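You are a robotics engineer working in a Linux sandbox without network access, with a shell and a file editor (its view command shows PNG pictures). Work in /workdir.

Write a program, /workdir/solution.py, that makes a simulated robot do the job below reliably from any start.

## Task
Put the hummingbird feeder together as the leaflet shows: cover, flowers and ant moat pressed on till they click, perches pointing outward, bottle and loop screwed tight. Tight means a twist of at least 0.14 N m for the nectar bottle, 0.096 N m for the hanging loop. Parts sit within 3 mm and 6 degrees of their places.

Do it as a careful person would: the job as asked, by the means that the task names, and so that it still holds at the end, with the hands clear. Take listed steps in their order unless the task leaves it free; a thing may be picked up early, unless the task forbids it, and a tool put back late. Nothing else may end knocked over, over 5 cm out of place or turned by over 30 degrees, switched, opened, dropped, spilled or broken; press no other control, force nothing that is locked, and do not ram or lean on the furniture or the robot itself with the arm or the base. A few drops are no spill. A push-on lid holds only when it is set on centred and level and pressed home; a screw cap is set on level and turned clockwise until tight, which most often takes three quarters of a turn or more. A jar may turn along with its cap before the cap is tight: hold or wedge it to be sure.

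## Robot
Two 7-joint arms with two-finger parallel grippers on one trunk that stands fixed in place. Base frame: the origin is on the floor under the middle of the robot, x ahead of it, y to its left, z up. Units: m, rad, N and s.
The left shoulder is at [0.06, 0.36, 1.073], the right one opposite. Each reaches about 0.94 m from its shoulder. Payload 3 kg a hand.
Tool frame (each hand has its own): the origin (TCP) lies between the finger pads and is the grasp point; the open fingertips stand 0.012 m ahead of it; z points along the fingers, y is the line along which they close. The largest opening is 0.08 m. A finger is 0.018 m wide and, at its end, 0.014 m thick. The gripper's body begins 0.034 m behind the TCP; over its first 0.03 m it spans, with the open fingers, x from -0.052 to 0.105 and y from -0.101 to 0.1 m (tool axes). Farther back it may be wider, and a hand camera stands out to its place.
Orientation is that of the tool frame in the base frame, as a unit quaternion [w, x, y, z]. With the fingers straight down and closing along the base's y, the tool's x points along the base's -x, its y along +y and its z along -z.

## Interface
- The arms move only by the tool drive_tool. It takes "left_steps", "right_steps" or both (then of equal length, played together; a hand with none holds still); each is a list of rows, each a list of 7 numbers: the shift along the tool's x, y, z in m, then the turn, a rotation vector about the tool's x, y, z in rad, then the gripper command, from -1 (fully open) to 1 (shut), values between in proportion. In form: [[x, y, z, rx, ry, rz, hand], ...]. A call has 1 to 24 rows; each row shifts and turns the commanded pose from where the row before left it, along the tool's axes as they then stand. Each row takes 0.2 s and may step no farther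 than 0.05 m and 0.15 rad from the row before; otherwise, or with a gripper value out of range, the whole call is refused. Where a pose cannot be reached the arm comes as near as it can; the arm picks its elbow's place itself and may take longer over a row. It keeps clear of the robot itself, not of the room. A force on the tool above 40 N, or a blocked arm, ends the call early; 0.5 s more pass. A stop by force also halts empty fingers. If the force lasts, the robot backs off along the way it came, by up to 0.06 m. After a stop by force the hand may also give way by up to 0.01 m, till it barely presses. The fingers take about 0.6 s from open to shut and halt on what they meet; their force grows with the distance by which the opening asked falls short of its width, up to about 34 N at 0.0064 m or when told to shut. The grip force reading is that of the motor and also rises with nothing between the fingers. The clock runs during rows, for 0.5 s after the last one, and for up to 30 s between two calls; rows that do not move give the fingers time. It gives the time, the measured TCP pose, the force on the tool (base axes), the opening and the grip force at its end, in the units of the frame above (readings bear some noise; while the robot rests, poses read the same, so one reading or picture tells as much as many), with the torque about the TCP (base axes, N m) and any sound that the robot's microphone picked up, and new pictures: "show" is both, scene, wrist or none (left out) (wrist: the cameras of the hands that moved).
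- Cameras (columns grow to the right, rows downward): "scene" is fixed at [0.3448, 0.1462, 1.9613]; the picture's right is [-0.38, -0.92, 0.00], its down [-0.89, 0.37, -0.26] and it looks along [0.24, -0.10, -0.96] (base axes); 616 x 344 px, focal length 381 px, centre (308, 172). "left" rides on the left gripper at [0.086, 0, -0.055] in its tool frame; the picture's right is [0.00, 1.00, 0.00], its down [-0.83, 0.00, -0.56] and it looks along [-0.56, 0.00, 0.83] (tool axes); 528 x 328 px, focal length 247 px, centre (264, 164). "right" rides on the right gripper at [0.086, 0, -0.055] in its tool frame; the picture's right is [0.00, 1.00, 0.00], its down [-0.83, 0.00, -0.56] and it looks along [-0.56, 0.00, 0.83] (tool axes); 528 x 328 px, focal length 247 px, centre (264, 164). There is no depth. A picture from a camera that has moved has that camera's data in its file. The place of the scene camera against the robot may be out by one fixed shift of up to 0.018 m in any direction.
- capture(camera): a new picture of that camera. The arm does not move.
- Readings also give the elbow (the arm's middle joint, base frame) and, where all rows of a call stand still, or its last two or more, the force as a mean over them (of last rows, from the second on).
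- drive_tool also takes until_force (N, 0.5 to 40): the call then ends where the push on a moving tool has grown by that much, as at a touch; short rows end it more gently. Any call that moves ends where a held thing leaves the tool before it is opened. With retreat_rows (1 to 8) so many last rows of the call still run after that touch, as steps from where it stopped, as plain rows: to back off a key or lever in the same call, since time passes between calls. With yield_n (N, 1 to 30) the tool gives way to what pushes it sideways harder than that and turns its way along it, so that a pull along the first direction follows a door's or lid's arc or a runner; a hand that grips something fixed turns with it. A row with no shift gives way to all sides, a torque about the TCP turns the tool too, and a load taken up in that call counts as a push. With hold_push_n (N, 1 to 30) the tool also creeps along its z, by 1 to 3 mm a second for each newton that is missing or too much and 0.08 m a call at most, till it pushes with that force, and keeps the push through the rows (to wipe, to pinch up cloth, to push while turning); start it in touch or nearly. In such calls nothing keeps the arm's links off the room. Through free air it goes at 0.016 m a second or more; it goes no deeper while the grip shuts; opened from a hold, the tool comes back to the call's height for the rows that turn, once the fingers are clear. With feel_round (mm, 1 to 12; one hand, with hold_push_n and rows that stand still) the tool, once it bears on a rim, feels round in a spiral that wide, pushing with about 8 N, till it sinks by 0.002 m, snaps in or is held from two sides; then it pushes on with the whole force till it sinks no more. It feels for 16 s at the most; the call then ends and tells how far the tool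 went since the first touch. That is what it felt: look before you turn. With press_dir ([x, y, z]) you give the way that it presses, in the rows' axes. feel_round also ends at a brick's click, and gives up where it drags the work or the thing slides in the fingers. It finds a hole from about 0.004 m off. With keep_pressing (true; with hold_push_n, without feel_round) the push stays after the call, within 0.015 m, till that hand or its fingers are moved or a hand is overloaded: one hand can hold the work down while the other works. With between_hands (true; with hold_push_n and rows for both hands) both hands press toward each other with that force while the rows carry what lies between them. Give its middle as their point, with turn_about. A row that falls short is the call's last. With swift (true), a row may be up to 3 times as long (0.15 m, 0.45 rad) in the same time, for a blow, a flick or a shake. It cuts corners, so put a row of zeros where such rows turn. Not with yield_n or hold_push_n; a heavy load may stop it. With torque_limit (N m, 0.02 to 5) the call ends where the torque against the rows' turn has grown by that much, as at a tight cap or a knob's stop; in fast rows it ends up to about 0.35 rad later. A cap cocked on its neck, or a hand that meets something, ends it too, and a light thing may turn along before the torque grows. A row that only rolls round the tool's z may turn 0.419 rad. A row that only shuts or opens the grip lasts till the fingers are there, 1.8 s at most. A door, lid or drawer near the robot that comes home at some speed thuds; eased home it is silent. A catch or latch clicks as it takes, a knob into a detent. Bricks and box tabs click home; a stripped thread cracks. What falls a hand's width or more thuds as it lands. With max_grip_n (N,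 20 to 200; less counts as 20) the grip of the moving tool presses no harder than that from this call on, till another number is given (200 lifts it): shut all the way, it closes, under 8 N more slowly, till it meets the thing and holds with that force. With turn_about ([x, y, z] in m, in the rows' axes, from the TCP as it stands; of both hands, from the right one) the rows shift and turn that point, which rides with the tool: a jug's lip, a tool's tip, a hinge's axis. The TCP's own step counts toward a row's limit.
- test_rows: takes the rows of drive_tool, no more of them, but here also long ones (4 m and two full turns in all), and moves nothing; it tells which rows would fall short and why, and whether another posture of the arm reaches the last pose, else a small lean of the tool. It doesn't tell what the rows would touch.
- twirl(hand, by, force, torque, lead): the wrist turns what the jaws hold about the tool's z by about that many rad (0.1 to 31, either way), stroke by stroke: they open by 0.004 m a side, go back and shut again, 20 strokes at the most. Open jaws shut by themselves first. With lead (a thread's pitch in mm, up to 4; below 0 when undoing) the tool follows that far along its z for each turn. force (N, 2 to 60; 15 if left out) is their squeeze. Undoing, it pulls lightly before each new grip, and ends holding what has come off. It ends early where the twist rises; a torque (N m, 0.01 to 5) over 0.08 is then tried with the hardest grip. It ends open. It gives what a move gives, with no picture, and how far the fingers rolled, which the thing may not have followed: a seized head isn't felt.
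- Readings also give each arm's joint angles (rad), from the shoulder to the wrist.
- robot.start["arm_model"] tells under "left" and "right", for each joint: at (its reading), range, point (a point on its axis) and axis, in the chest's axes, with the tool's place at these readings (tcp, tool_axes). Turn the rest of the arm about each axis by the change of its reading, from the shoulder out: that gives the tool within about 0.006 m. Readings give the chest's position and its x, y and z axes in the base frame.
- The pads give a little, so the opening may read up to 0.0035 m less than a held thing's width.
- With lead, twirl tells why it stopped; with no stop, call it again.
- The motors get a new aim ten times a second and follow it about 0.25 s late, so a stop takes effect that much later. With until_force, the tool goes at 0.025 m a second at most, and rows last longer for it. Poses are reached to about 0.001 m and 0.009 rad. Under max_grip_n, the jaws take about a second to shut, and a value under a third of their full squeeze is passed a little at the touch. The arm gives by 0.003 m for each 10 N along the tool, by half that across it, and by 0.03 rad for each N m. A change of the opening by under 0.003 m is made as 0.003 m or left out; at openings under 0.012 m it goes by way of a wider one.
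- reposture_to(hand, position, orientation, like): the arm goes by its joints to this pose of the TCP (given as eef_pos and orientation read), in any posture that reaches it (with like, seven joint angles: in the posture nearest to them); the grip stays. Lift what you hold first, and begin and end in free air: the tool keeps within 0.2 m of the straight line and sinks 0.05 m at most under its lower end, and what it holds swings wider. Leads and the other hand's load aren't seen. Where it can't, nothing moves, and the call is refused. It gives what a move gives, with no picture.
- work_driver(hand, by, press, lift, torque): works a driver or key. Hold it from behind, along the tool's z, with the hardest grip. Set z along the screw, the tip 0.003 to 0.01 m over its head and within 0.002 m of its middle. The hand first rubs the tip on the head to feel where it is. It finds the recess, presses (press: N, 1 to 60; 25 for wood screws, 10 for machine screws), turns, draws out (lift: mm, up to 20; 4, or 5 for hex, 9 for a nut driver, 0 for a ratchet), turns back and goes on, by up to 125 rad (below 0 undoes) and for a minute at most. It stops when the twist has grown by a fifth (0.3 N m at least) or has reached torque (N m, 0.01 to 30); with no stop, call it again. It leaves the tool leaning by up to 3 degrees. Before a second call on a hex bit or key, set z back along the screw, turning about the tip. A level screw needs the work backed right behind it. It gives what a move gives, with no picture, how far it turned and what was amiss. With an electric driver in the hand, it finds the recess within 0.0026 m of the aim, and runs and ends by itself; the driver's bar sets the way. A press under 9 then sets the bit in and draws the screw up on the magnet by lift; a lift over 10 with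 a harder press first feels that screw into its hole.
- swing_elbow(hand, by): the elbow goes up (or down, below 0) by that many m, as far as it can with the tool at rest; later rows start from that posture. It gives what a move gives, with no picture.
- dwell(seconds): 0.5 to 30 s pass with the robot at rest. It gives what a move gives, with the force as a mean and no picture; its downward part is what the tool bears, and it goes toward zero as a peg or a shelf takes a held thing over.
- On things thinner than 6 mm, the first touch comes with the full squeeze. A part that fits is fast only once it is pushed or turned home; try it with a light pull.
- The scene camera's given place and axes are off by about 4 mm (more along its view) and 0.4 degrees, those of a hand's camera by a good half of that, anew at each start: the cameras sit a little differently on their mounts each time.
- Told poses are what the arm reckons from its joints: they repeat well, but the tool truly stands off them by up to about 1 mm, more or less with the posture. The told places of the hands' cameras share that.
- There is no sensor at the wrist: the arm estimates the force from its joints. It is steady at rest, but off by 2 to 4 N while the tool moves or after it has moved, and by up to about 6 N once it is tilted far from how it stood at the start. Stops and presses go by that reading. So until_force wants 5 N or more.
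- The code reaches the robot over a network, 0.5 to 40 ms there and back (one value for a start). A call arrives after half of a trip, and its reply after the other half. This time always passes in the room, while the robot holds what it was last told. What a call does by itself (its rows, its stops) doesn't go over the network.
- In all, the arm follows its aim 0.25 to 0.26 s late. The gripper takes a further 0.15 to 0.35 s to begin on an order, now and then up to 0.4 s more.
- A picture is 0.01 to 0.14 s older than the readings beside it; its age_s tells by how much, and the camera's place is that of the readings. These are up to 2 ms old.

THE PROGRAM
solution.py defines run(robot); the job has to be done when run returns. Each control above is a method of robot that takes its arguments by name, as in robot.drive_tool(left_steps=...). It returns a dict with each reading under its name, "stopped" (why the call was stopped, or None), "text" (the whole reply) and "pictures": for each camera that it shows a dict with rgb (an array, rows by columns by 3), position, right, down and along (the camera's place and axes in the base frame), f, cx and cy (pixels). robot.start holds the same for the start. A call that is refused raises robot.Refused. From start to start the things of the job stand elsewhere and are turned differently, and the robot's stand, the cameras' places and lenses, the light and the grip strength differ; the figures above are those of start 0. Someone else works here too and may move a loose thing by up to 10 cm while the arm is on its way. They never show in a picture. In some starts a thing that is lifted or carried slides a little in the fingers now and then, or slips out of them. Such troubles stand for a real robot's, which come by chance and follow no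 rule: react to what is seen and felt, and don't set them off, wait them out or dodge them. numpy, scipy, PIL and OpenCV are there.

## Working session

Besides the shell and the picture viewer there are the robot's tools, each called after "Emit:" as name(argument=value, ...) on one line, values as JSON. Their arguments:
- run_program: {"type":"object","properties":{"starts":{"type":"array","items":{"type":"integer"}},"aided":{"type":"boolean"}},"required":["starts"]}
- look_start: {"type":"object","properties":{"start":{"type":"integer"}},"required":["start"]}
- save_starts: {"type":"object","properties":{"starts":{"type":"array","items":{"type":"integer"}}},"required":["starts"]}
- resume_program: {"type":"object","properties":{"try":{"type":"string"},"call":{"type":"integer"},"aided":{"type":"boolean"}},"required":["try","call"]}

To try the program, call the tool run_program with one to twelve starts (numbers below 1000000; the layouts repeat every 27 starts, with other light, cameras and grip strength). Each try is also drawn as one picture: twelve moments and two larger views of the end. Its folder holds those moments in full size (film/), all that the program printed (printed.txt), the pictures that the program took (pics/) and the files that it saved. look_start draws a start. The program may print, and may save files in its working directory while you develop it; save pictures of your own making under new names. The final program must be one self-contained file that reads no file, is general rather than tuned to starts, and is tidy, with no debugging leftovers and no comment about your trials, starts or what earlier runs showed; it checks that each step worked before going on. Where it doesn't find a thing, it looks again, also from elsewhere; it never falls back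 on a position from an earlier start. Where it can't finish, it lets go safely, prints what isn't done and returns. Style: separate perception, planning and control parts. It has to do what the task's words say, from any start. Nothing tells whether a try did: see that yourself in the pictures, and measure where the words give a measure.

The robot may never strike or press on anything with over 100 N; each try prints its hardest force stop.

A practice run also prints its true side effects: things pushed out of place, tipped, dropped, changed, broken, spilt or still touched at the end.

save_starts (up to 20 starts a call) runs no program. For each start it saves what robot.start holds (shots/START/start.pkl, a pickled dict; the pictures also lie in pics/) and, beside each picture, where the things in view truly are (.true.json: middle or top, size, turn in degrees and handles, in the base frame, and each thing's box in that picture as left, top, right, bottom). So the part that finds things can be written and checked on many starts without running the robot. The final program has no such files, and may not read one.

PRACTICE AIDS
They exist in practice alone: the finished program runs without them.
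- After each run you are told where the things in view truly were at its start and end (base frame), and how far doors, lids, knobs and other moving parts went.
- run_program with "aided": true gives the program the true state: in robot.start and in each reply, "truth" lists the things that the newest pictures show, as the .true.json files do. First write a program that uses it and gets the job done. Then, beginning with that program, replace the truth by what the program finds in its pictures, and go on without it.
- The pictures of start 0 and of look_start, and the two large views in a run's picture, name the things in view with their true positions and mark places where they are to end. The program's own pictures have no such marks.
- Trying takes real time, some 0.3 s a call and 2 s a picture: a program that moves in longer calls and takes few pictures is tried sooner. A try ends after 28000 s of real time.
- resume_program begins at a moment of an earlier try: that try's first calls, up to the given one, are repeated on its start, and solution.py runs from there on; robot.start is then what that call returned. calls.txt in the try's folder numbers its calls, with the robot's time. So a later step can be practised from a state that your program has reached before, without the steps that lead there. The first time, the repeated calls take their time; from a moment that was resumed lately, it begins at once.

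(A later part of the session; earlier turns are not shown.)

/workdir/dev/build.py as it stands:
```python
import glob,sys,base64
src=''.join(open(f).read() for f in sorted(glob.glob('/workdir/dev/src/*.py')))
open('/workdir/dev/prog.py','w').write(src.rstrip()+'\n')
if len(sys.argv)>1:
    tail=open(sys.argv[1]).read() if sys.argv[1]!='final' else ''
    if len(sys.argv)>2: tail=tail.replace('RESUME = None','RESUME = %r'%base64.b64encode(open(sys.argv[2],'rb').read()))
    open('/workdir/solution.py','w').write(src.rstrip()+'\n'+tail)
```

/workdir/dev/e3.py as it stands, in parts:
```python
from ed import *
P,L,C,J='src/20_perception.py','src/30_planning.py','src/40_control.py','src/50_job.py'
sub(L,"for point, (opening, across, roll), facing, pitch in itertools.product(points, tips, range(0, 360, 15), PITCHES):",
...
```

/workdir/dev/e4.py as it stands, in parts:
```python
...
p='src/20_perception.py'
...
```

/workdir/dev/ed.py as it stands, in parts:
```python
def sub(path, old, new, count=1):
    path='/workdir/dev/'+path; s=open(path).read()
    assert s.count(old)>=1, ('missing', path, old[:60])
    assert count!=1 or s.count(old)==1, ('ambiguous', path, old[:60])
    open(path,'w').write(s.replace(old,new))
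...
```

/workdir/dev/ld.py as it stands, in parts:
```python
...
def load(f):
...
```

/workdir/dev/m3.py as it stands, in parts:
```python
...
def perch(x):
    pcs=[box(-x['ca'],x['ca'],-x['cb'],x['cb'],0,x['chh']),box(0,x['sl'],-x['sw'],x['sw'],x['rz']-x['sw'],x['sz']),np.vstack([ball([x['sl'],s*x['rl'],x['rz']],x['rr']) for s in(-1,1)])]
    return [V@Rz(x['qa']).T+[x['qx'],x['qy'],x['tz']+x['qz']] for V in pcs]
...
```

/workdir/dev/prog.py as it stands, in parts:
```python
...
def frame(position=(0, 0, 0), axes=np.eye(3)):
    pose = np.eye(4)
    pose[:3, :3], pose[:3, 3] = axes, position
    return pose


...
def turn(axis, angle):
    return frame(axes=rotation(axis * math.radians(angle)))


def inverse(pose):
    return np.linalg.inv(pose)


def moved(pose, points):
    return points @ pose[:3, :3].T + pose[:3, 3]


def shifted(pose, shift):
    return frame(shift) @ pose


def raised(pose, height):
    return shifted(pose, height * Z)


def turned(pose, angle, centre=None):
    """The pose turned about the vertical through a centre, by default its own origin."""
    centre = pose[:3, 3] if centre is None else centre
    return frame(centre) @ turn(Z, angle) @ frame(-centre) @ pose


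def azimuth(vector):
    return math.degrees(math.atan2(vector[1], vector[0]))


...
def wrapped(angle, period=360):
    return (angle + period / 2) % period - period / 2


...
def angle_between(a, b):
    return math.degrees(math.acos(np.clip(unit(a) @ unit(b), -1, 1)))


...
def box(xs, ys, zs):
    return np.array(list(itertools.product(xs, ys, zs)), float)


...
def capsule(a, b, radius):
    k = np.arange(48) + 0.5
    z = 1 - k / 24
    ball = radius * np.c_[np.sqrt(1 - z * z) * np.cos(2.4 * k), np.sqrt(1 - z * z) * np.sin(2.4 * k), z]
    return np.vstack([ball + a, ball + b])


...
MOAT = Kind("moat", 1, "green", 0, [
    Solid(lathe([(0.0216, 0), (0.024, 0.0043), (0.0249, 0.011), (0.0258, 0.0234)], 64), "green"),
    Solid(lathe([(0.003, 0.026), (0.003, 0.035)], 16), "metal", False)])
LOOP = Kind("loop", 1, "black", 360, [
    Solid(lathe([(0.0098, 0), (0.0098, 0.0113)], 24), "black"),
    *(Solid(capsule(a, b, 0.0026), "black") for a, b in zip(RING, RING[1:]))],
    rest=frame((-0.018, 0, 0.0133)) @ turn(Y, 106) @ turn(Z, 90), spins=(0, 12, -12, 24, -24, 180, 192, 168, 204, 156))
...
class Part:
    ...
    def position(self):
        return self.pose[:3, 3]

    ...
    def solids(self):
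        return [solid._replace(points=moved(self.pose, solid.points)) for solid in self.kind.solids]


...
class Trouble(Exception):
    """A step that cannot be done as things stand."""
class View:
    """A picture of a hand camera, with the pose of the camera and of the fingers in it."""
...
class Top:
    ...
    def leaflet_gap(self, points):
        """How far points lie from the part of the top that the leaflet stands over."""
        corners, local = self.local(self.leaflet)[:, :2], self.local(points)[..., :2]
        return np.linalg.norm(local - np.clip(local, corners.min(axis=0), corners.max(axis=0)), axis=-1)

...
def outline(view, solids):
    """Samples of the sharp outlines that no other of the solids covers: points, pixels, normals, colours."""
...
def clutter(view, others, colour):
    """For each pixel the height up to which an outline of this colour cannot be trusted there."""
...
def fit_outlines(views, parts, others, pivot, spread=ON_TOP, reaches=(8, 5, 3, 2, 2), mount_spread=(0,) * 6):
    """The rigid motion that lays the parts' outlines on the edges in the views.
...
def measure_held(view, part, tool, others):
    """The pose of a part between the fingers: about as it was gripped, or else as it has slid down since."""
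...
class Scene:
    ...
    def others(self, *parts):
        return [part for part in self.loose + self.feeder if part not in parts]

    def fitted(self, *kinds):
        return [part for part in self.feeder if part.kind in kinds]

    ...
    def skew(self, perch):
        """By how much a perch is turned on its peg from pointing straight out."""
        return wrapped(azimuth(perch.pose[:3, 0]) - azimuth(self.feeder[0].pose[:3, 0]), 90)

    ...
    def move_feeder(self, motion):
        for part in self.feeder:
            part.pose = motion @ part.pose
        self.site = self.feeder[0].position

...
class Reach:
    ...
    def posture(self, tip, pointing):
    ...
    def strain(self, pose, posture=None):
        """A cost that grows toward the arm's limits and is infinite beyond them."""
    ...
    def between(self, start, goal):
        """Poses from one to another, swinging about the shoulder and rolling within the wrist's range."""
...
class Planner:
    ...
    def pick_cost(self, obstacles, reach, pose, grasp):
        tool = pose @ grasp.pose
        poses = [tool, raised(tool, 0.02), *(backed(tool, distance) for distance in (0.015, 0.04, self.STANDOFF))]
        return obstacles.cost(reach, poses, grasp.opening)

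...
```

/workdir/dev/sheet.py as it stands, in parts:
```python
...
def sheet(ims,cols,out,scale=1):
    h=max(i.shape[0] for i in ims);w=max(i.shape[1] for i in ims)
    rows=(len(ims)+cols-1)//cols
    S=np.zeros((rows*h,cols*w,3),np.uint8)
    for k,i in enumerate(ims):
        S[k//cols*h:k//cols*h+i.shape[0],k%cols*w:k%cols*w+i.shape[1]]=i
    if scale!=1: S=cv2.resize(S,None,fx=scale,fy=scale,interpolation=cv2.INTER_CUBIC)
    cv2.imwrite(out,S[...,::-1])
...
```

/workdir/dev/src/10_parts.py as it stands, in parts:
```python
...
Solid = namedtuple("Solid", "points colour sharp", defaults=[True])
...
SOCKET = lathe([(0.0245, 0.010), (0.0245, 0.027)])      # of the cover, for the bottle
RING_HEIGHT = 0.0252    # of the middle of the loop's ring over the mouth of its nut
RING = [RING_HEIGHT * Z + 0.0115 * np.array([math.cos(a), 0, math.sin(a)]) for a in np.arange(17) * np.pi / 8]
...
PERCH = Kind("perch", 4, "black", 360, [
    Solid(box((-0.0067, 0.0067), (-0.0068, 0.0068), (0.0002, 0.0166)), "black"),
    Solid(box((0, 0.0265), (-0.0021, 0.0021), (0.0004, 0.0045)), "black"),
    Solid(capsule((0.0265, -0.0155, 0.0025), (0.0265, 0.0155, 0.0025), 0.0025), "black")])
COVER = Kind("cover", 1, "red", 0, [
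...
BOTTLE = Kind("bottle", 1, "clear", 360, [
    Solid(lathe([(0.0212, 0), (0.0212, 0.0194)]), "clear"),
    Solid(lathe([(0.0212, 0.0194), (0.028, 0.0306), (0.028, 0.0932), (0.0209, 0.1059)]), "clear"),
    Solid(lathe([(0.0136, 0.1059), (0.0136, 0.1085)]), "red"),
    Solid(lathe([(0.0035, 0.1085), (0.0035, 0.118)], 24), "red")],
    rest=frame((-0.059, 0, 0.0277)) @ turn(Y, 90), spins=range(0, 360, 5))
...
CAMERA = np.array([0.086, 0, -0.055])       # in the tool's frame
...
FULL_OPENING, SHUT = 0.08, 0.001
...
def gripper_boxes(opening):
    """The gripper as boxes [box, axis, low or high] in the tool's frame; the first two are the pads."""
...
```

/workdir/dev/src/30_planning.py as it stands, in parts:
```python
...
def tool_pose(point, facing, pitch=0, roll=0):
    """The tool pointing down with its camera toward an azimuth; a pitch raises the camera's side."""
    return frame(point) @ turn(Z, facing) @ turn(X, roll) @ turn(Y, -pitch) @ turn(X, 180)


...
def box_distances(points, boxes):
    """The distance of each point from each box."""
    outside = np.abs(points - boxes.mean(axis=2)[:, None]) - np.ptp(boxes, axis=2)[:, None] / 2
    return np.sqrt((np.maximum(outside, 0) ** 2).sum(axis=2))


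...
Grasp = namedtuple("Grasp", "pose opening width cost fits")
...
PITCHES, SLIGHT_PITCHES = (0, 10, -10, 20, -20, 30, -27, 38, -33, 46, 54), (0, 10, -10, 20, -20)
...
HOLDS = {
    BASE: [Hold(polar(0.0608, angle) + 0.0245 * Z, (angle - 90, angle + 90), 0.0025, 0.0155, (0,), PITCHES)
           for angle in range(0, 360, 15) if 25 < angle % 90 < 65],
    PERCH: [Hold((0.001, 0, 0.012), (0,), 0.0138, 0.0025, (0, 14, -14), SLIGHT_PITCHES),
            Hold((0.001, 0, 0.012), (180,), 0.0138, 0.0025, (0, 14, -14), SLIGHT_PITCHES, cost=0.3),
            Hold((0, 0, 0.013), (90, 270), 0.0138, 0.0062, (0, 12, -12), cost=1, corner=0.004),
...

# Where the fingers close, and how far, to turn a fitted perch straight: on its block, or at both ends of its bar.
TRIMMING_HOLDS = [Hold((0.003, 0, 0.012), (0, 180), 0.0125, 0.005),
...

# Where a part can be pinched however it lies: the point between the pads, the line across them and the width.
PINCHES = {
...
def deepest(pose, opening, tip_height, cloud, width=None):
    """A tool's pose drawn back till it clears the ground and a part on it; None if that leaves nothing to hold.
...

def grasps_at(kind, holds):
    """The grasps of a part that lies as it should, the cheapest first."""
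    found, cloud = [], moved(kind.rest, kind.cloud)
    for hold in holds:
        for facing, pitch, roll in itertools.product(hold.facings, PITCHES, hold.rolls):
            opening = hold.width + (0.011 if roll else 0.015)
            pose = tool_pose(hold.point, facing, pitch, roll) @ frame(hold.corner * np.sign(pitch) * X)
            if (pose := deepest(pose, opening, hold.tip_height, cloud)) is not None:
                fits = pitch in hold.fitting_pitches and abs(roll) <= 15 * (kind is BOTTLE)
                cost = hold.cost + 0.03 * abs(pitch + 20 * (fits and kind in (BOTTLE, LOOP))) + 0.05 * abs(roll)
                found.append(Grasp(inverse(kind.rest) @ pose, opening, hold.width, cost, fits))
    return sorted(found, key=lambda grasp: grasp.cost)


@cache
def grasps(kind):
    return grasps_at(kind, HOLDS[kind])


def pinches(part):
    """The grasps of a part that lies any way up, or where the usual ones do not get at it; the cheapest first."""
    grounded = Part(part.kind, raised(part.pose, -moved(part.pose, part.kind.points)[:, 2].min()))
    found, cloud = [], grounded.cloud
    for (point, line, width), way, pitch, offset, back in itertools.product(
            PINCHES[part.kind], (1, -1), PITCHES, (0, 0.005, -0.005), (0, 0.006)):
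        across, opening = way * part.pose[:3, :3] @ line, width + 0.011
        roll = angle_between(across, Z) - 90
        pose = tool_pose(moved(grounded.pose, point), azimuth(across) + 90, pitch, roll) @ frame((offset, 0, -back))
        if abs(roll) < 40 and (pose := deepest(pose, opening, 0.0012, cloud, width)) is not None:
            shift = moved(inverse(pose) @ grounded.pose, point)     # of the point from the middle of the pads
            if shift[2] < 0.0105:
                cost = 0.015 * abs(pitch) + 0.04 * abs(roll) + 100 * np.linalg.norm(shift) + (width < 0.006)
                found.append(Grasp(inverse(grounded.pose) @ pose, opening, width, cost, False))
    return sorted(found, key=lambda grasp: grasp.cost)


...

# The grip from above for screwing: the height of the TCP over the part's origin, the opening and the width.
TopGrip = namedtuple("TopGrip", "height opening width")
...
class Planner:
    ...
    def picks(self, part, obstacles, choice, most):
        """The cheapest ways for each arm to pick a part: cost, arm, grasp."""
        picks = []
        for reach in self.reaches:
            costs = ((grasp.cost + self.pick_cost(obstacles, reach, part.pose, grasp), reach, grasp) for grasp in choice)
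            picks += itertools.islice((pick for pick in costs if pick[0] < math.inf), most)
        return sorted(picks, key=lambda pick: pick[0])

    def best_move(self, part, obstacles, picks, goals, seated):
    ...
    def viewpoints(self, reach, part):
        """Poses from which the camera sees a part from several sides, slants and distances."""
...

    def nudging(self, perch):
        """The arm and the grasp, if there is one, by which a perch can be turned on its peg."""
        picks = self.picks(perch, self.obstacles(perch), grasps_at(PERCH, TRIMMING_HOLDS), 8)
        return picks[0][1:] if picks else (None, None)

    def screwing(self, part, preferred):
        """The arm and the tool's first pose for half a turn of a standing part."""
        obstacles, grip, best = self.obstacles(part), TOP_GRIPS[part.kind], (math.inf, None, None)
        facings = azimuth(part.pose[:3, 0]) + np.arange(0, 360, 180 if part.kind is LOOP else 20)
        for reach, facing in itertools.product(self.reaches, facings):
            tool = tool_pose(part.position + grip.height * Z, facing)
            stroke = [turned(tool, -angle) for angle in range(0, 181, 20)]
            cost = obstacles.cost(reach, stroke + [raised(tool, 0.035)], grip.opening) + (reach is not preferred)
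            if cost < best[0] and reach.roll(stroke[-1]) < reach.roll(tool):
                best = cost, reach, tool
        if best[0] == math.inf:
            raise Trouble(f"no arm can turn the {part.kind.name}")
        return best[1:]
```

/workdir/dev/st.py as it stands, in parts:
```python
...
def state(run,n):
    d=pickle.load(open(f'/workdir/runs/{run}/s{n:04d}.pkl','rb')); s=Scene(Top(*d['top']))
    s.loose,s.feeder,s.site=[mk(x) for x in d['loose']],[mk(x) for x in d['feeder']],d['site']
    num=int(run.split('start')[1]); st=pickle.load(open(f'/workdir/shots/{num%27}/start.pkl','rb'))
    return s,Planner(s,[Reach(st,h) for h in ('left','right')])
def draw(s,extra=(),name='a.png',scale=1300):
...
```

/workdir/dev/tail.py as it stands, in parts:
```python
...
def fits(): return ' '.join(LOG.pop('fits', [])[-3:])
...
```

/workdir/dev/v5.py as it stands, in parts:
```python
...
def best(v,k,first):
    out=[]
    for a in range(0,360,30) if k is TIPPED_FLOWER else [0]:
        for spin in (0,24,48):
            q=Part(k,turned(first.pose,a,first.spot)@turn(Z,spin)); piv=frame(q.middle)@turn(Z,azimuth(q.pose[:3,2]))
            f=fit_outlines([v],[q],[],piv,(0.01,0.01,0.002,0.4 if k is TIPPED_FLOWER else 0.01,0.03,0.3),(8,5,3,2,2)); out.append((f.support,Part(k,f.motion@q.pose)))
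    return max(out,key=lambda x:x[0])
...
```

View /workdir/dev/a.png

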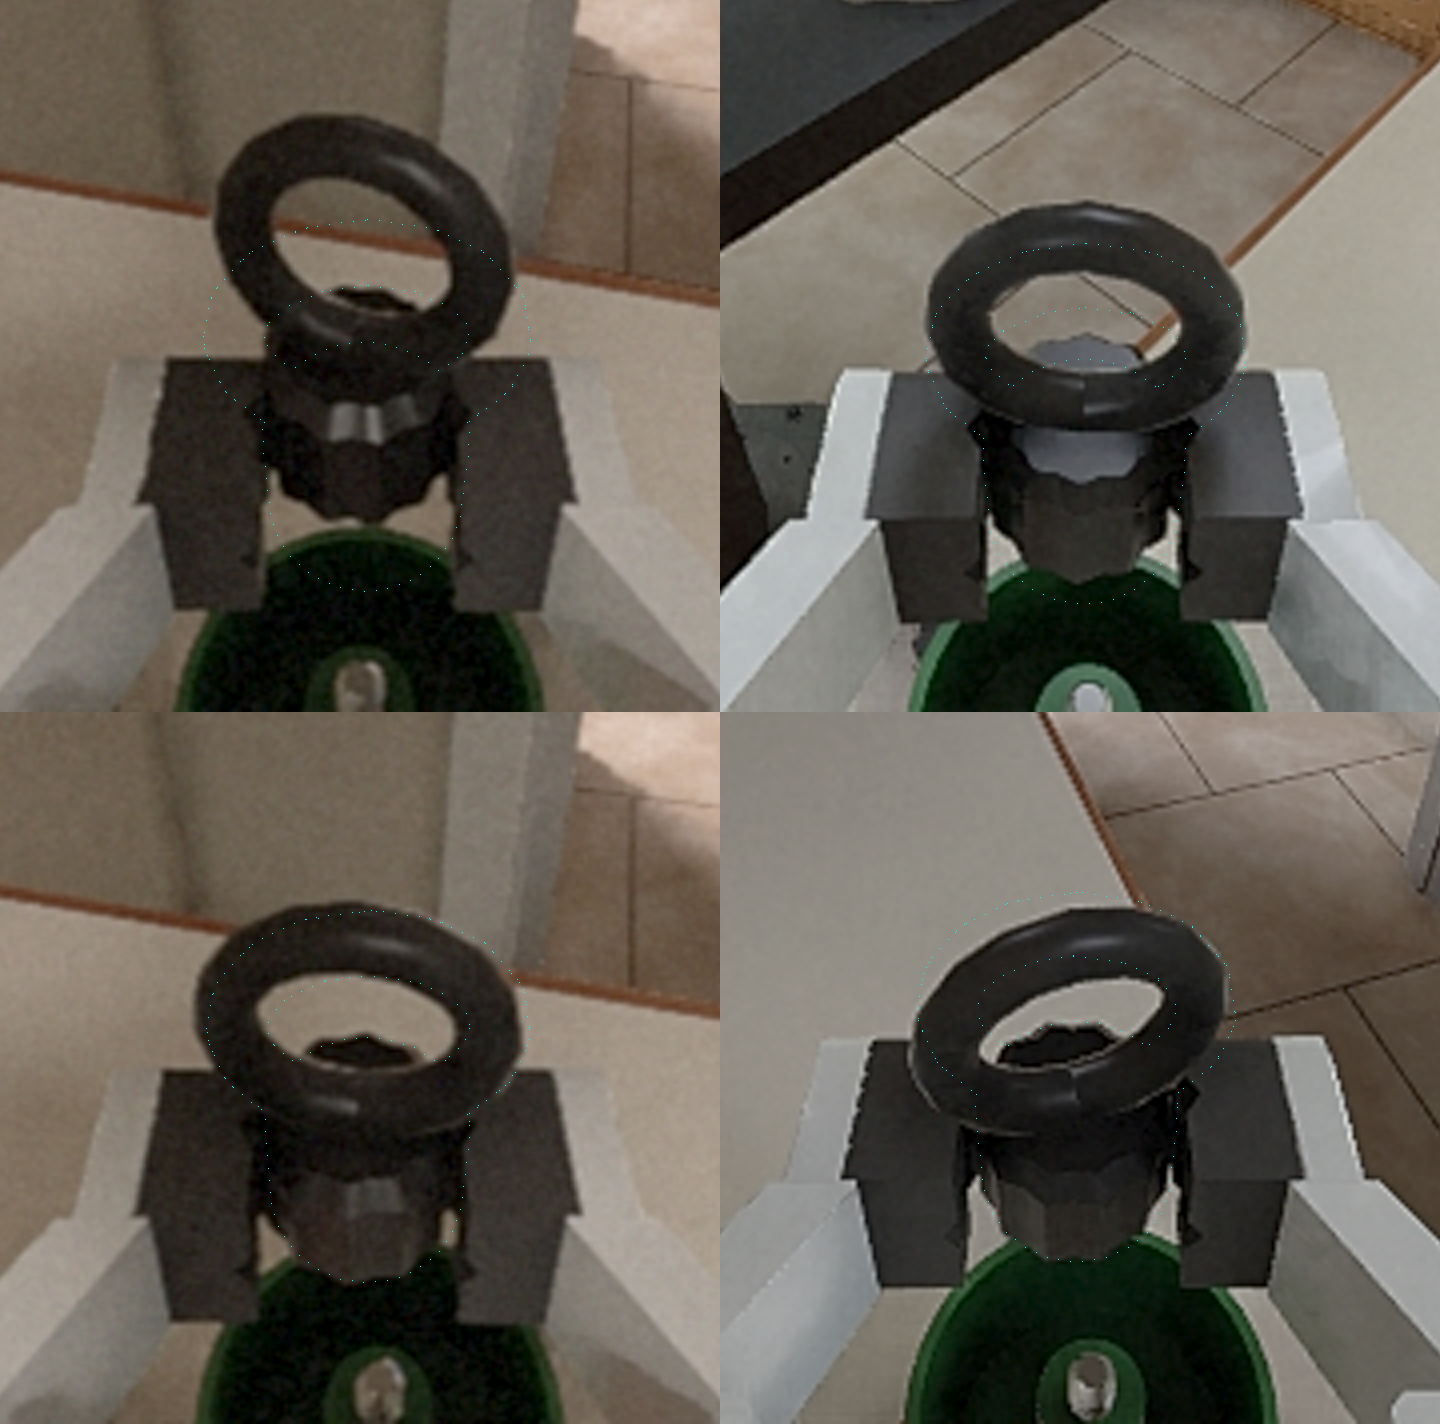

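```bash
cd /workdir/dev; rm -rf src_bak6; cp -r src src_bak6; cat > e1.py <<'E'
from ed import *
P='src/20_perception.py'
between(P,'def measure_held(view','# ---------------------------------------------------------------- parts that have fallen','''def measure_held(view, part, tool, others):
    """The pose of a part between the fingers: about as it was gripped, or else as it has slid since."""
    kind, pivot = part.kind, frame(tool[:3, 3]) @ turn(Z, azimuth(tool[:3, 1]) - 90)
    fit = fit_outlines([view], [part], others, pivot, (0.0005, 0.0004, 0.0005, 0.004, 0.01, 0.04), (5, 3, 2, 2))
    doubtful = fit.support < 0.5 and fit.points > 70
    guesses = [raised(part.pose, -slide) for slide in (0.003, 0.007, 0.011) if doubtful]
    if kind is LOOP:        # it may have lain rolled, and it is turned up on its way
        guesses = [shifted(part.pose, tool[:3, :3] @ slide) @ turn(Z, spin) for spin in (0, 20, -20)
                   for slide in box((0, 0.004, -0.004), (0,), (0, 0.004))]
    pose = fit.motion @ part.pose
    for guess in guesses:
        other = fit_outlines([view], [Part(kind, guess)], others, pivot,
                             (0.001, 0.0005, 0.002, 0.004, 0.06, 0.2 if kind is LOOP else 0.04))
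        if other.support > max(fit.support + 0.1, 0.55):
            fit, pose = other, other.motion @ guess
    if doubtful and fit.support < (0.5 if kind is LOOP else 0.25):
        raise Trouble(f"the {kind.name} has shifted between the fingers")
    return pose if fit.support > 0.4 else part.pose


''')
E
cat ed.py; python e1.py; python build.py; grep -n "def measure_held" -A3 prog.py | head; cat > z5.py <<'E'
from ld import *
import prog
F=prog.fit_outlines; fits=[]
def spy(*a,**k):
    f=F(*a,**k); fits.append(f); return f
prog.fit_outlines=spy
for f in sorted(glob.glob('/workdir/runs/04[012]_*/d*_held.pkl')):
    (s,v,p,tool),t=load(f)
    if p.kind is not LOOP: continue
    T=[x for x in t if p.kind.name in x['name']]; fits.clear()
    try: q=measure_held(v,p,tool,s.others(p))
    except Trouble as e: q=None
    out=[f.split('/')[-2],f.split('/')[-1][1:5],'%.2f %.2f'%(fits[0].support,max(x.support for x in fits))]
    if q is not None and T:
        c=moved(q,(p.kind.points.min(0)+p.kind.points.max(0))/2); out+=[(tool[:3,:3].T@(c-T[0]['centre'])*1e3).round(1),'tilt %.0f/%d'%(angle_between(q[:3,2],Z),T[0]['tilt'])]
    g=s.fitted(MOAT)[0]; cam0,f0,h0=v.camera.copy(),v.fingers,p.pose.copy(); n=[]
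    for dz,back in ((0,0),(0.015,0),(0.02,0),(0.025,0),(0.03,0),(0.025,0.01),(0.035,0.01)):
        M=frame(dz*Z-back*tool[:3,2]); w=View(v.rgb,v.focal,v.centre+0.5,M@cam0,[moved(M,f) for f in f0]); p.pose=M@h0
        lim=clutter(w,s.others(g),'green'); pts,px,o=outline(w,[x for x in g.solids() if x.colour=='green'])
        c,r=px.round().astype(int).T; n.append(int((lim[r,c]<pts[:,2]+0.001).sum()))
    print(*out,n)
E
OMP_NUM_THREADS=1 python z5.py
```

```text
def sub(path, old, new, count=1):
    path='/workdir/dev/'+path; s=open(path).read()
    assert s.count(old)>=1, ('missing', path, old[:60])
    assert count!=1 or s.count(old)==1, ('ambiguous', path, old[:60])
    open(path,'w').write(s.replace(old,new))
def between(path, start, end, new):
    """replace from start up to (not including) end"""
    path='/workdir/dev/'+path; s=open(path).read()
    assert s.count(start)==1, ('start', s.count(start), start[:60]); i=s.index(start); j=s.index(end,i+len(start)) if end else len(s)
    open(path,'w').write(s[:i]+new+s[j:])
899:def measure_held(view, part, tool, others):
900-    """The pose of a part between the fingers: about as it was gripped, or else as it has slid since."""
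901-    kind, pivot = part.kind, frame(tool[:3, 3]) @ turn(Z, azimuth(tool[:3, 1]) - 90)
902-    fit = fit_outlines([view], [part], others, pivot, (0.0005, 0.0004, 0.0005, 0.004, 0.01, 0.04), (5, 3, 2, 2))
041_start10 0559 0.34 0.82 [1.2 0.1 0.4] tilt 2/2 [33, 52, 67, 68, 63, 39, 49]
041_start14 0571 0.13 0.85 [ 1.3 -0.5 -2. ] tilt 5/4 [9, 23, 30, 39, 46, 16, 23]
041_start19 0774 0.64 0.86 [-0.7 -0.7  0. ] tilt 0/1 [22, 52, 67, 70, 65, 38, 51]
041_start20 0558 0.81 0.82 [ 4.3 -0.5  0.9] tilt 0/0 [17, 39, 47, 59, 60, 28, 38]
041_start21 0510 0.85 0.85 [-0.8 -0.5  1.1] tilt 1/1 [13, 41, 47, 59, 59, 28, 37]
041_start22 0502 0.75 0.87 [ 1.7 -0.8  0.1] tilt 1/0 [21, 56, 66, 64, 59, 39, 52]
041_start24 0507 0.80 0.85 [ 4.  -0.4 -0.2] tilt 0/1 [19, 39, 46, 59, 54, 25, 36]
041_start25 0580 0.26 0.77 [ 4.4  0.8 -1.5] tilt 4/4 [18, 51, 61, 68, 63, 36, 50]
041_start26 0508 0.88 0.90 [0.7 0.1 0.2] tilt 0/1 [27, 77, 77, 73, 68, 55, 75]
041_start7 0482 0.84 0.84 [1.6 0.2 0.8] tilt 0/0 [30, 55, 69, 72, 66, 41, 55]
042_start0 0427 0.82 0.84 [-2.4 -0.2 -0.9] tilt 0/0 [22, 42, 55, 62, 57, 32, 40]
042_start1 0535 0.86 0.92 [-1.9 -0.2  1.1] tilt 0/1 [31, 55, 68, 67, 62, 38, 51]
042_start11 0552 0.76 0.85 [1.1 0.7 0.3] tilt 0/0 [14, 41, 48, 58, 62, 30, 40]
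042_start17 0750 0.64 0.84 [ 0.8 -0.9 -0.2] tilt 0/0 [16, 41, 49, 58, 62, 31, 41]
042_start26 0493 0.35 0.88 [ 0.8  0.5 -0.6] tilt 1/0 [30, 75, 78, 74, 69, 53, 74]
042_start3 0491 0.71 0.84 [-1.   0.4  0.1] tilt 0/0 [33, 52, 65, 65, 60, 38, 50]
042_start4 0566 0.77 0.79 [ 2.5  0.8 -0.6] tilt 0/0 [24, 38, 46, 57, 56, 26, 38]
042_start5 0544 0.12 0.91 [ 2.3 -1.2 -1. ] tilt 7/8 [7, 34, 40, 52, 59, 24, 31]
042_start5 0591 0.77 0.86 [ 1.9 -1.1 -0.4] tilt 0/0 [12, 37, 47, 59, 59, 26, 36]
042_start5 0601 0.83 0.85 [ 1.7 -1.2 -0.8] tilt 1/0 [11, 36, 46, 58, 59, 26, 35]
042_start5 0611 0.69 0.86 [ 2.2 -1.6 -1.1] tilt 3/3 [14, 46, 57, 58, 58, 31, 42]
042_start6 0556 0.18 0.88 [-2.6 -0.1  0.1] tilt 2/2 [9, 27, 33, 42, 50, 18, 26]
042_start6 0692 0.31 0.73 [-1.8 -1.8 -2.1] tilt 3/3 [39, 63, 73, 72, 67, 47, 62]
042_start8 0505 0.79 0.84 [ 0.2  1.  -0.1] tilt 1/1 [40, 62, 74, 68, 63, 46, 62]
042_start9 0527 0.84 0.88 [2.4 0.3 0.9] tilt 1/1 [13, 39, 48, 62, 58, 29, 41]
```

```bash
cd /workdir/dev; cat > e2.py <<'E'
from ed import *
P='src/30_planning.py'
between(P,'# Where the fingers close, and how far, to turn a fitted perch','# Where a part can be pinched','')
between(P,'def grasps_at(kind, holds):','def pinches(part):','''@cache
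def grasps(kind):
    """The grasps of a part that lies as it should, the cheapest first."""
    found, cloud = [], moved(kind.rest, kind.cloud)
    for hold in HOLDS[kind]:
        for facing, pitch, roll in itertools.product(hold.facings, PITCHES, hold.rolls):
            opening = hold.width + (0.011 if roll else 0.015)
            pose = tool_pose(hold.point, facing, pitch, roll) @ frame(hold.corner * np.sign(pitch) * X)
            if (pose := deepest(pose, opening, hold.tip_height, cloud)) is not None:
                fits = pitch in hold.fitting_pitches and abs(roll) <= 15 * (kind is BOTTLE)
                cost = hold.cost + 0.03 * abs(pitch + 20 * (fits and kind in (BOTTLE, LOOP))) + 0.05 * abs(roll)
                found.append(Grasp(inverse(kind.rest) @ pose, opening, hold.width, cost, fits))
    return sorted(found, key=lambda grasp: grasp.cost)


''')
sub(P,'''# The grip from above for screwing''','''@cache
def nudges(side):
    """The ways to hold a fingertip against one end of a fitted perch's bar, as grasps of no width; the cheapest first."""
    found, end = [], BAR_END * (1, side, 1)
    shifts = np.arange(0.03, 0, -0.0002)[:, None] * side * Y
    rest = PERCH.cloud[side * PERCH.cloud[:, 1] < 0.012]
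    for opening, facing, pitch, roll in itertools.product(
            (SHUT, 0.04, FULL_OPENING), range(0, 360, 15), PITCHES, (0, 12, -12, 25, -25)):
        pose, boxes = tool_pose((0, 0, 0), facing, pitch, roll), gripper_boxes(opening)
        for pads in [boxes[:2]] if opening == SHUT else [boxes[:1], boxes[1:2]]:
            points = moved(pose, np.vstack([box(*np.linspace(*pad.T, 10).T) for pad in pads]))
            level = points[:, 2].min() + BAR_CLEARANCE
            tool = shifted(pose, end - points[np.abs(points[:, 2] - level) < 0.0015].mean(axis=0) * (X + Y) - level * Z)
            gaps = box_distances(moved(inverse(tool), end - shifts), pads).min(axis=0)
            k = (gaps < BAR_RADIUS).argmax()
            squareness, tool = (gaps[k - 1] - gaps[k]) / 0.0002, shifted(tool, shifts[k])
            if squareness > 0.7 and box_distances(moved(inverse(tool), rest), boxes).min() > 0.003:
                found.append(Grasp(tool, opening, 0, 4 * (1 - squareness) + 0.02 * abs(pitch) + 0.03 * abs(roll), False))
    return sorted(found, key=lambda grasp: grasp.cost)


# The grip from above for screwing''')
between(P,'    def nudging(self, perch):','    def screwing(self','''    def outlook(self, perch, preferred):
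        """The arm and the pose from which a fitted perch is seen best."""
        ideal = moved(perch.pose, np.array([0.04, 0, 0.16]))
        choices = [(reach, pose) for reach in self.reaches for pose in self.viewpoints(reach, perch)]
        if not choices:
            raise Trouble("no camera gets a view of a perch")
        return min(choices, key=lambda choice: np.linalg.norm(moved(choice[1], CAMERA) - ideal)
                   + 0.05 * (choice[0] is not preferred))

    def nudging(self, perch, angle):
        """The arm, its opening and its poses before and after it turns a fitted perch by an angle; None if none can."""
        side, obstacles = -np.sign(angle), self.obstacles(perch)
        clear = Part(PERCH, perch.pose @ frame(0.004 * side * Y))
        move = self.best_move(clear, obstacles, self.picks(clear, obstacles, nudges(side), 6),
                              [turned(perch.pose, angle)], False)
        return move.reach and (move.reach, move.grasp.opening, clear.pose @ move.grasp.pose, move.goal @ move.grasp.pose)

''')
P='src/10_parts.py'
sub(P,'''RING_HEIGHT = ''','''BAR_END, BAR_RADIUS = np.array([0.0265, 0.0155, 0.0025]), 0.0025     # of a perch
RING_HEIGHT = ''')
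sub(P,'Solid(capsule((0.0265, -0.0155, 0.0025), (0.0265, 0.0155, 0.0025), 0.0025), "black")','Solid(capsule(BAR_END * (1, -1, 1), BAR_END, BAR_RADIUS), "black")')
sub('src/30_planning.py','level = points[:, 2].min() + BAR_CLEARANCE','level = points[:, 2].min() + 0.0052        # of the bar, with the fingertip just clear of the top')
E
python e2.py; python build.py; cat > z6.py <<'E'
from st import *
import sys,time
t=time.time(); print(len(nudges(1.0)),len(nudges(-1.0)),time.time()-t)
for d in sorted(glob.glob('/workdir/runs/04[12]_start*')):
    run=d.split('/')[-1]; f=sorted(glob.glob(d+'/s*.pkl'))[-1]; s,pl=state(run,int(f[-8:-4]))
    if not s.fitted(LOOP): continue
    out=[]; t=time.time()
    for p in s.fitted(PERCH):
        r,pose=pl.outlook(p,None); e=moved(inverse(p.pose),moved(pose,CAMERA)); o='%s(%.2f %.2f %.2f)'%(r.side[0],*e)
        for a in (7,-7):
            n=pl.nudging(p,a)
            o+=' --' if not n else ' %s%.0f/%.0f'%(n[0].side[0],n[1]*1e3,angle_between(n[2][:3,2],-Z))
        out.append(o)
    print(run[4:],' | '.join(out),'%.0fs'%(time.time()-t),flush=True)
E
OMP_NUM_THREADS=1 timeout 560 python z6.py
```

```text
4077 4079 7.4683990478515625
start10 l(-0.00 0.03 0.17) r1/0 r1/0 | r(0.10 -0.04 0.15) l1/0 r40/0 | l(0.12 0.01 0.14) l80/0 l1/0 | r(0.10 0.04 0.15) -- r1/25 32s
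start14 l(0.12 0.01 0.14) l80/0 l40/0 | r(0.10 -0.04 0.15) l1/0 r40/0 | l(-0.00 0.03 0.17) r1/0 r1/0 | r(-0.01 0.02 0.17) r80/0 r80/20 30s
start19 r(0.01 0.01 0.18) r1/0 r40/0 | r(0.01 -0.01 0.23) r1/0 r1/0 | r(0.00 0.03 0.17) r40/20 r40/0 | r(0.00 0.03 0.17) r80/20 r80/20 12s
start20 l(-0.03 0.01 0.22) l80/0 l1/0 | l(0.09 -0.04 0.15) r1/0 r1/0 | r(0.10 -0.04 0.15) l1/0 l40/0 | l(0.09 0.01 0.21) r80/0 -- 40s
start21 r(0.07 -0.07 0.15) l80/0 l1/0 | r(0.10 -0.04 0.15) l1/0 r80/0 | r(-0.01 -0.02 0.17) r80/0 r40/20 | r(0.07 0.05 0.21) r1/0 r1/0 25s
start22 l(0.12 -0.00 0.14) l80/0 l1/0 | r(0.10 -0.04 0.15) l1/0 r40/0 | r(0.10 0.04 0.15) r80/0 r80/20 | l(0.00 0.03 0.17) r1/0 r1/0 30s
start24 r(0.10 -0.03 0.15) l1/0 r80/0 | r(0.08 -0.07 0.15) l80/0 l1/0 | r(-0.02 0.01 0.17) r80/0 r40/30 | r(-0.00 -0.03 0.17) r1/0 r1/0 38s
start25 l(0.12 0.01 0.14) l80/0 l1/0 | r(0.10 -0.04 0.15) l1/0 r40/0 | r(0.09 0.05 0.15) r80/0 r1/29 | l(0.10 -0.04 0.15) r1/0 r1/0 27s
start26 r(0.00 -0.03 0.17) r1/0 r1/0 | r(0.10 -0.02 0.15) l1/0 l1/0 | l(-0.03 0.05 0.16) l80/10 l40/0 | l(0.01 -0.01 0.23) -- -- 49s
start7 r(0.07 -0.06 0.21) l80/0 l40/0 | r(0.10 -0.04 0.15) l1/0 r80/0 | r(-0.01 0.02 0.17) r80/0 r80/20 | l(0.10 -0.04 0.15) r1/0 r1/0 33s
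start0 r(-0.02 -0.02 0.22) l80/0 l1/0 | r(0.09 0.05 0.15) r80/0 r80/20 | l(0.01 0.01 0.23) l1/0 r80/0 | l(-0.00 0.03 0.17) r1/0 r1/0 30s
start1 r(0.10 -0.04 0.15) l1/0 r80/0 | r(-0.01 -0.02 0.22) l80/0 l1/0 | l(0.11 0.00 0.15) r80/0 r80/25 | l(0.00 0.03 0.17) r1/0 r1/0 38s
start11 r(0.10 -0.04 0.15) l1/0 l40/0 | l(-0.03 0.01 0.22) l80/0 l40/0 | l(0.10 -0.04 0.15) r1/0 r1/0 | r(0.08 0.05 0.21) r80/0 -- 27s
start17 r(0.00 0.03 0.17) r1/0 r1/0 | r(0.08 0.05 0.21) r1/0 r40/0 | r(0.08 0.07 0.15) r40/30 r80/0 | r(0.10 0.02 0.15) r80/20 r40/36 19s
start26 l(0.01 0.03 0.17) r1/0 r1/0 | r(0.10 -0.02 0.15) l1/0 l80/0 | l(-0.02 0.05 0.16) l80/0 l40/0 | l(0.01 -0.01 0.23) r80/0 -- 40s
start3 r(0.00 0.03 0.22) r1/0 r80/0 | r(0.08 0.06 0.15) r80/32 r40/0 | r(-0.02 -0.01 0.17) r1/0 r1/0 | r(0.11 0.01 0.15) r80/20 -- 27s
start4 l(0.01 0.01 0.23) l1/0 l40/0 | r(-0.00 0.03 0.17) r1/0 r1/0 | r(-0.00 0.03 0.17) r80/0 -- | r(0.03 0.05 0.22) l80/0 l1/0 25s
```

```bash
cd /workdir/dev; cat > z7.py <<'E'
from st import *
import sys,time
ims=[]
for run in sys.argv[1:]:
    d='/workdir/runs/'+run; f=sorted(glob.glob(d+'/s*.pkl'))[-1]; s,pl=state(run,int(f[-8:-4]))
    p=max(s.fitted(PERCH),key=lambda p:p.position[0]); ob=pl.obstacles(p)
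    print(run,s.site.round(3),'leaflet gap %.3f'%s.top.leaflet_gap(s.site),p.position.round(3),azimuth(p.pose[:3,0]))
    for side in (1.0,-1.0):
        c=Counter(); best=-1
        for g in nudges(side):
            tool=p.pose@frame(0.004*side*Y)@g.pose
            for r in pl.reaches:
                po=r.posture(tool[:3,3],tool[:3,2])
                if r.strain(tool,po)==math.inf: c['reach']+=1; continue
                gap=min(ob.gaps(tool,po,gripper_boxes(g.opening)))
                c['touch' if gap<0 else 'ok' if pl.pick_cost(ob,r,p.pose@frame(0.004*side*Y),g)<9e9 else 'approach']+=1
        print('  ',side,dict(c))
    ims.append(cv2.resize(draw(s),None,fx=0.5,fy=0.5,interpolation=cv2.INTER_AREA))
sheet(ims,2,'/workdir/dev/a.png',1)
E
OMP_NUM_THREADS=1 timeout 560 python z7.py 041_start26 041_start20 042_start3 042_start4
```

```text
041_start26 [0.676 0.077 0.886] leaflet gap 0.090 [0.739 0.039 0.892] -32.13797555710602
   1.0 {'touch': 2895, 'reach': 5259}
   -1.0 {'touch': 3212, 'reach': 4933, 'ok': 11, 'approach': 2}
041_start20 [ 0.655 -0.008  0.888] leaflet gap 0.117 [ 0.724 -0.033  0.894] -19.657531712692286
   1.0 {'touch': 3288, 'reach': 4866}
   -1.0 {'touch': 3410, 'reach': 4733, 'ok': 15}
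042_start3 [ 0.729 -0.333  0.884] leaflet gap 0.179 [ 0.798 -0.36   0.89 ] -22.067702129071538
   1.0 {'reach': 6425, 'touch': 1727, 'approach': 2}
   -1.0 {'reach': 6290, 'touch': 1821, 'approach': 22, 'ok': 25}
042_start4 [ 0.719 -0.001  0.888] leaflet gap 0.108 [ 0.79  -0.024  0.894] -18.184512373612833
   1.0 {'reach': 6383, 'touch': 1771}
   -1.0 {'reach': 6145, 'touch': 1940, 'ok': 59, 'approach': 14}
```

View /workdir/dev/a.png

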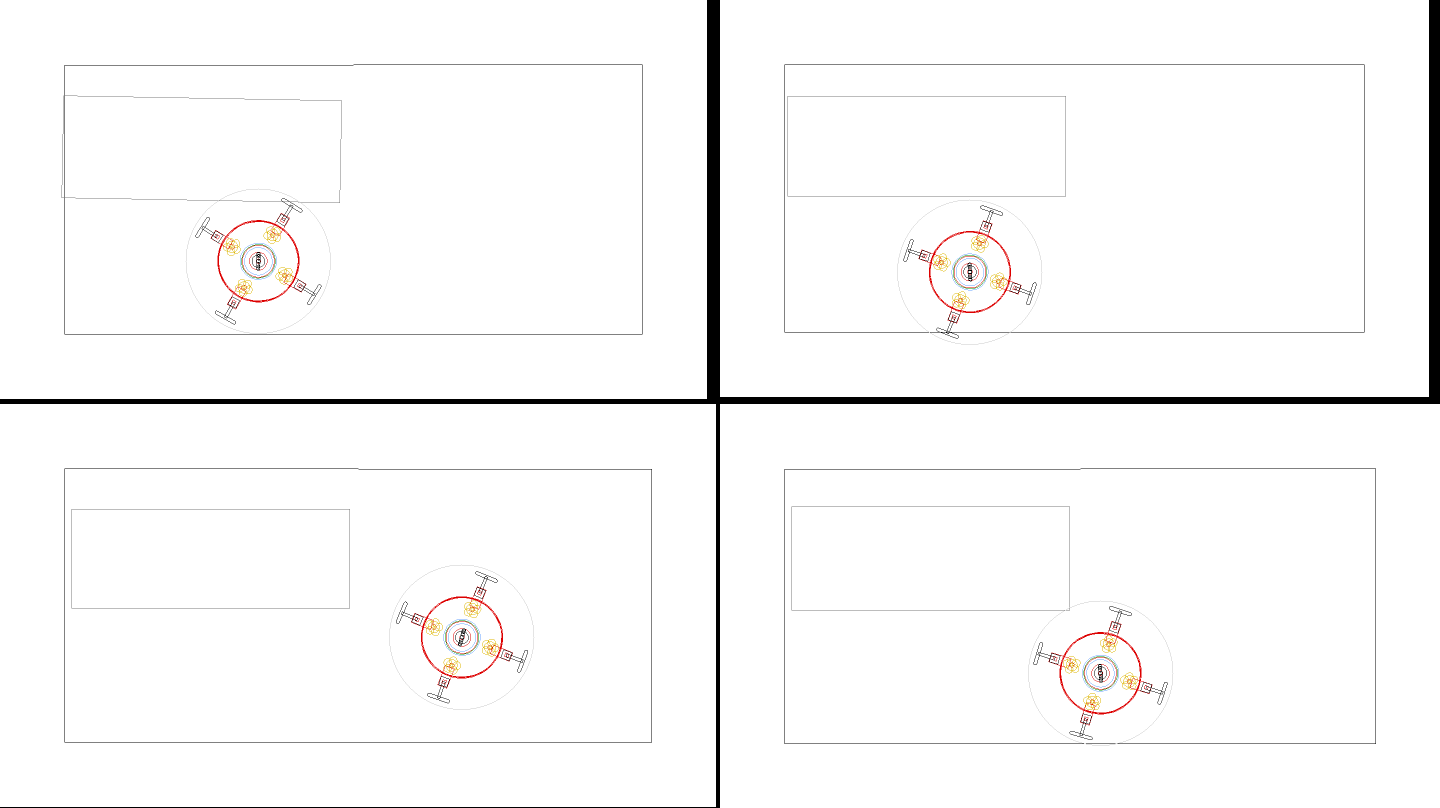

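```bash
cd /workdir/dev; cat > z8.py <<'E'
from st import *
import sys,time
for run in sys.argv[1:]:
    d='/workdir/runs/'+run; f=sorted(glob.glob(d+'/s*.pkl'))[-1]; s,pl=state(run,int(f[-8:-4])); out=[]
    for p in s.fitted(PERCH): p.pose=turned(p.pose,-s.skew(p))
    for yaw in (0,-15,-30,-45,-60,-75):
        b=s.feeder[0]; s.move_feeder(turned(b.pose,wrapped(yaw-azimuth(b.pose[:3,0]),90))@inverse(b.pose)); o=''
        for p in sorted(s.fitted(PERCH),key=lambda p:-p.position[0])[:2]:
            ob=pl.obstacles(p)
            for side in (1.0,-1.0):
                o+='.' if any(pl.pick_cost(ob,r,p.pose@frame(0.004*side*Y),g)<9e9 for g in nudges(side) for r in pl.reaches) else 'X'
        out.append('%d:%s'%(yaw,o))
    print(run,s.site[:2].round(2),'gap %.3f'%s.top.leaflet_gap(s.site),*out,flush=True)
E
(OMP_NUM_THREADS=1 timeout 560 python z8.py 042_start26 041_start20 042_start11 042_start0 > /tmp/o1 &  OMP_NUM_THREADS=1 timeout 560 python z8.py 042_start3 042_start4 041_start10 042_start17 042_start6 >/tmp/o2; wait); cat /tmp/o1 /tmp/o2
```

```text
042_start26 [0.67 0.07] gap 0.108 0:XX.. -15:X... -30:X... -45:.... -60:.X.. -75:.X..
041_start20 [ 0.66 -0.01] gap 0.117 0:XX.. -15:X... -30:X... -45:.... -60:.X.. -75:.X..
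042_start11 [0.71 0.01] gap 0.109 0:XX.. -15:X... -30:X... -45:.... -60:.X.. -75:.X..
042_start0 [ 0.67 -0.08] gap 0.129 0:X... -15:.... -30:.... -45:.... -60:.X.. -75:....
042_start3 [ 0.73 -0.33] gap 0.179 0:X... -15:X... -30:.... -45:.... -60:XX.. -75:XX..
042_start4 [ 0.72 -0.  ] gap 0.108 0:XX.. -15:X... -30:.... -45:...X -60:.X.. -75:XX..
041_start10 [ 0.66 -0.09] gap 0.109 0:X... -15:.... -30:.... -45:.... -60:.X.. -75:....
042_start17 [ 0.74 -0.38] gap 0.269 0:XX.. -15:X... -30:X... -45:.... -60:.X.. -75:.X..
042_start6 [ 0.61 -0.06] gap 0.110 0:X... -15:X... -30:.... -45:.... -60:.X.. -75:.X..
```

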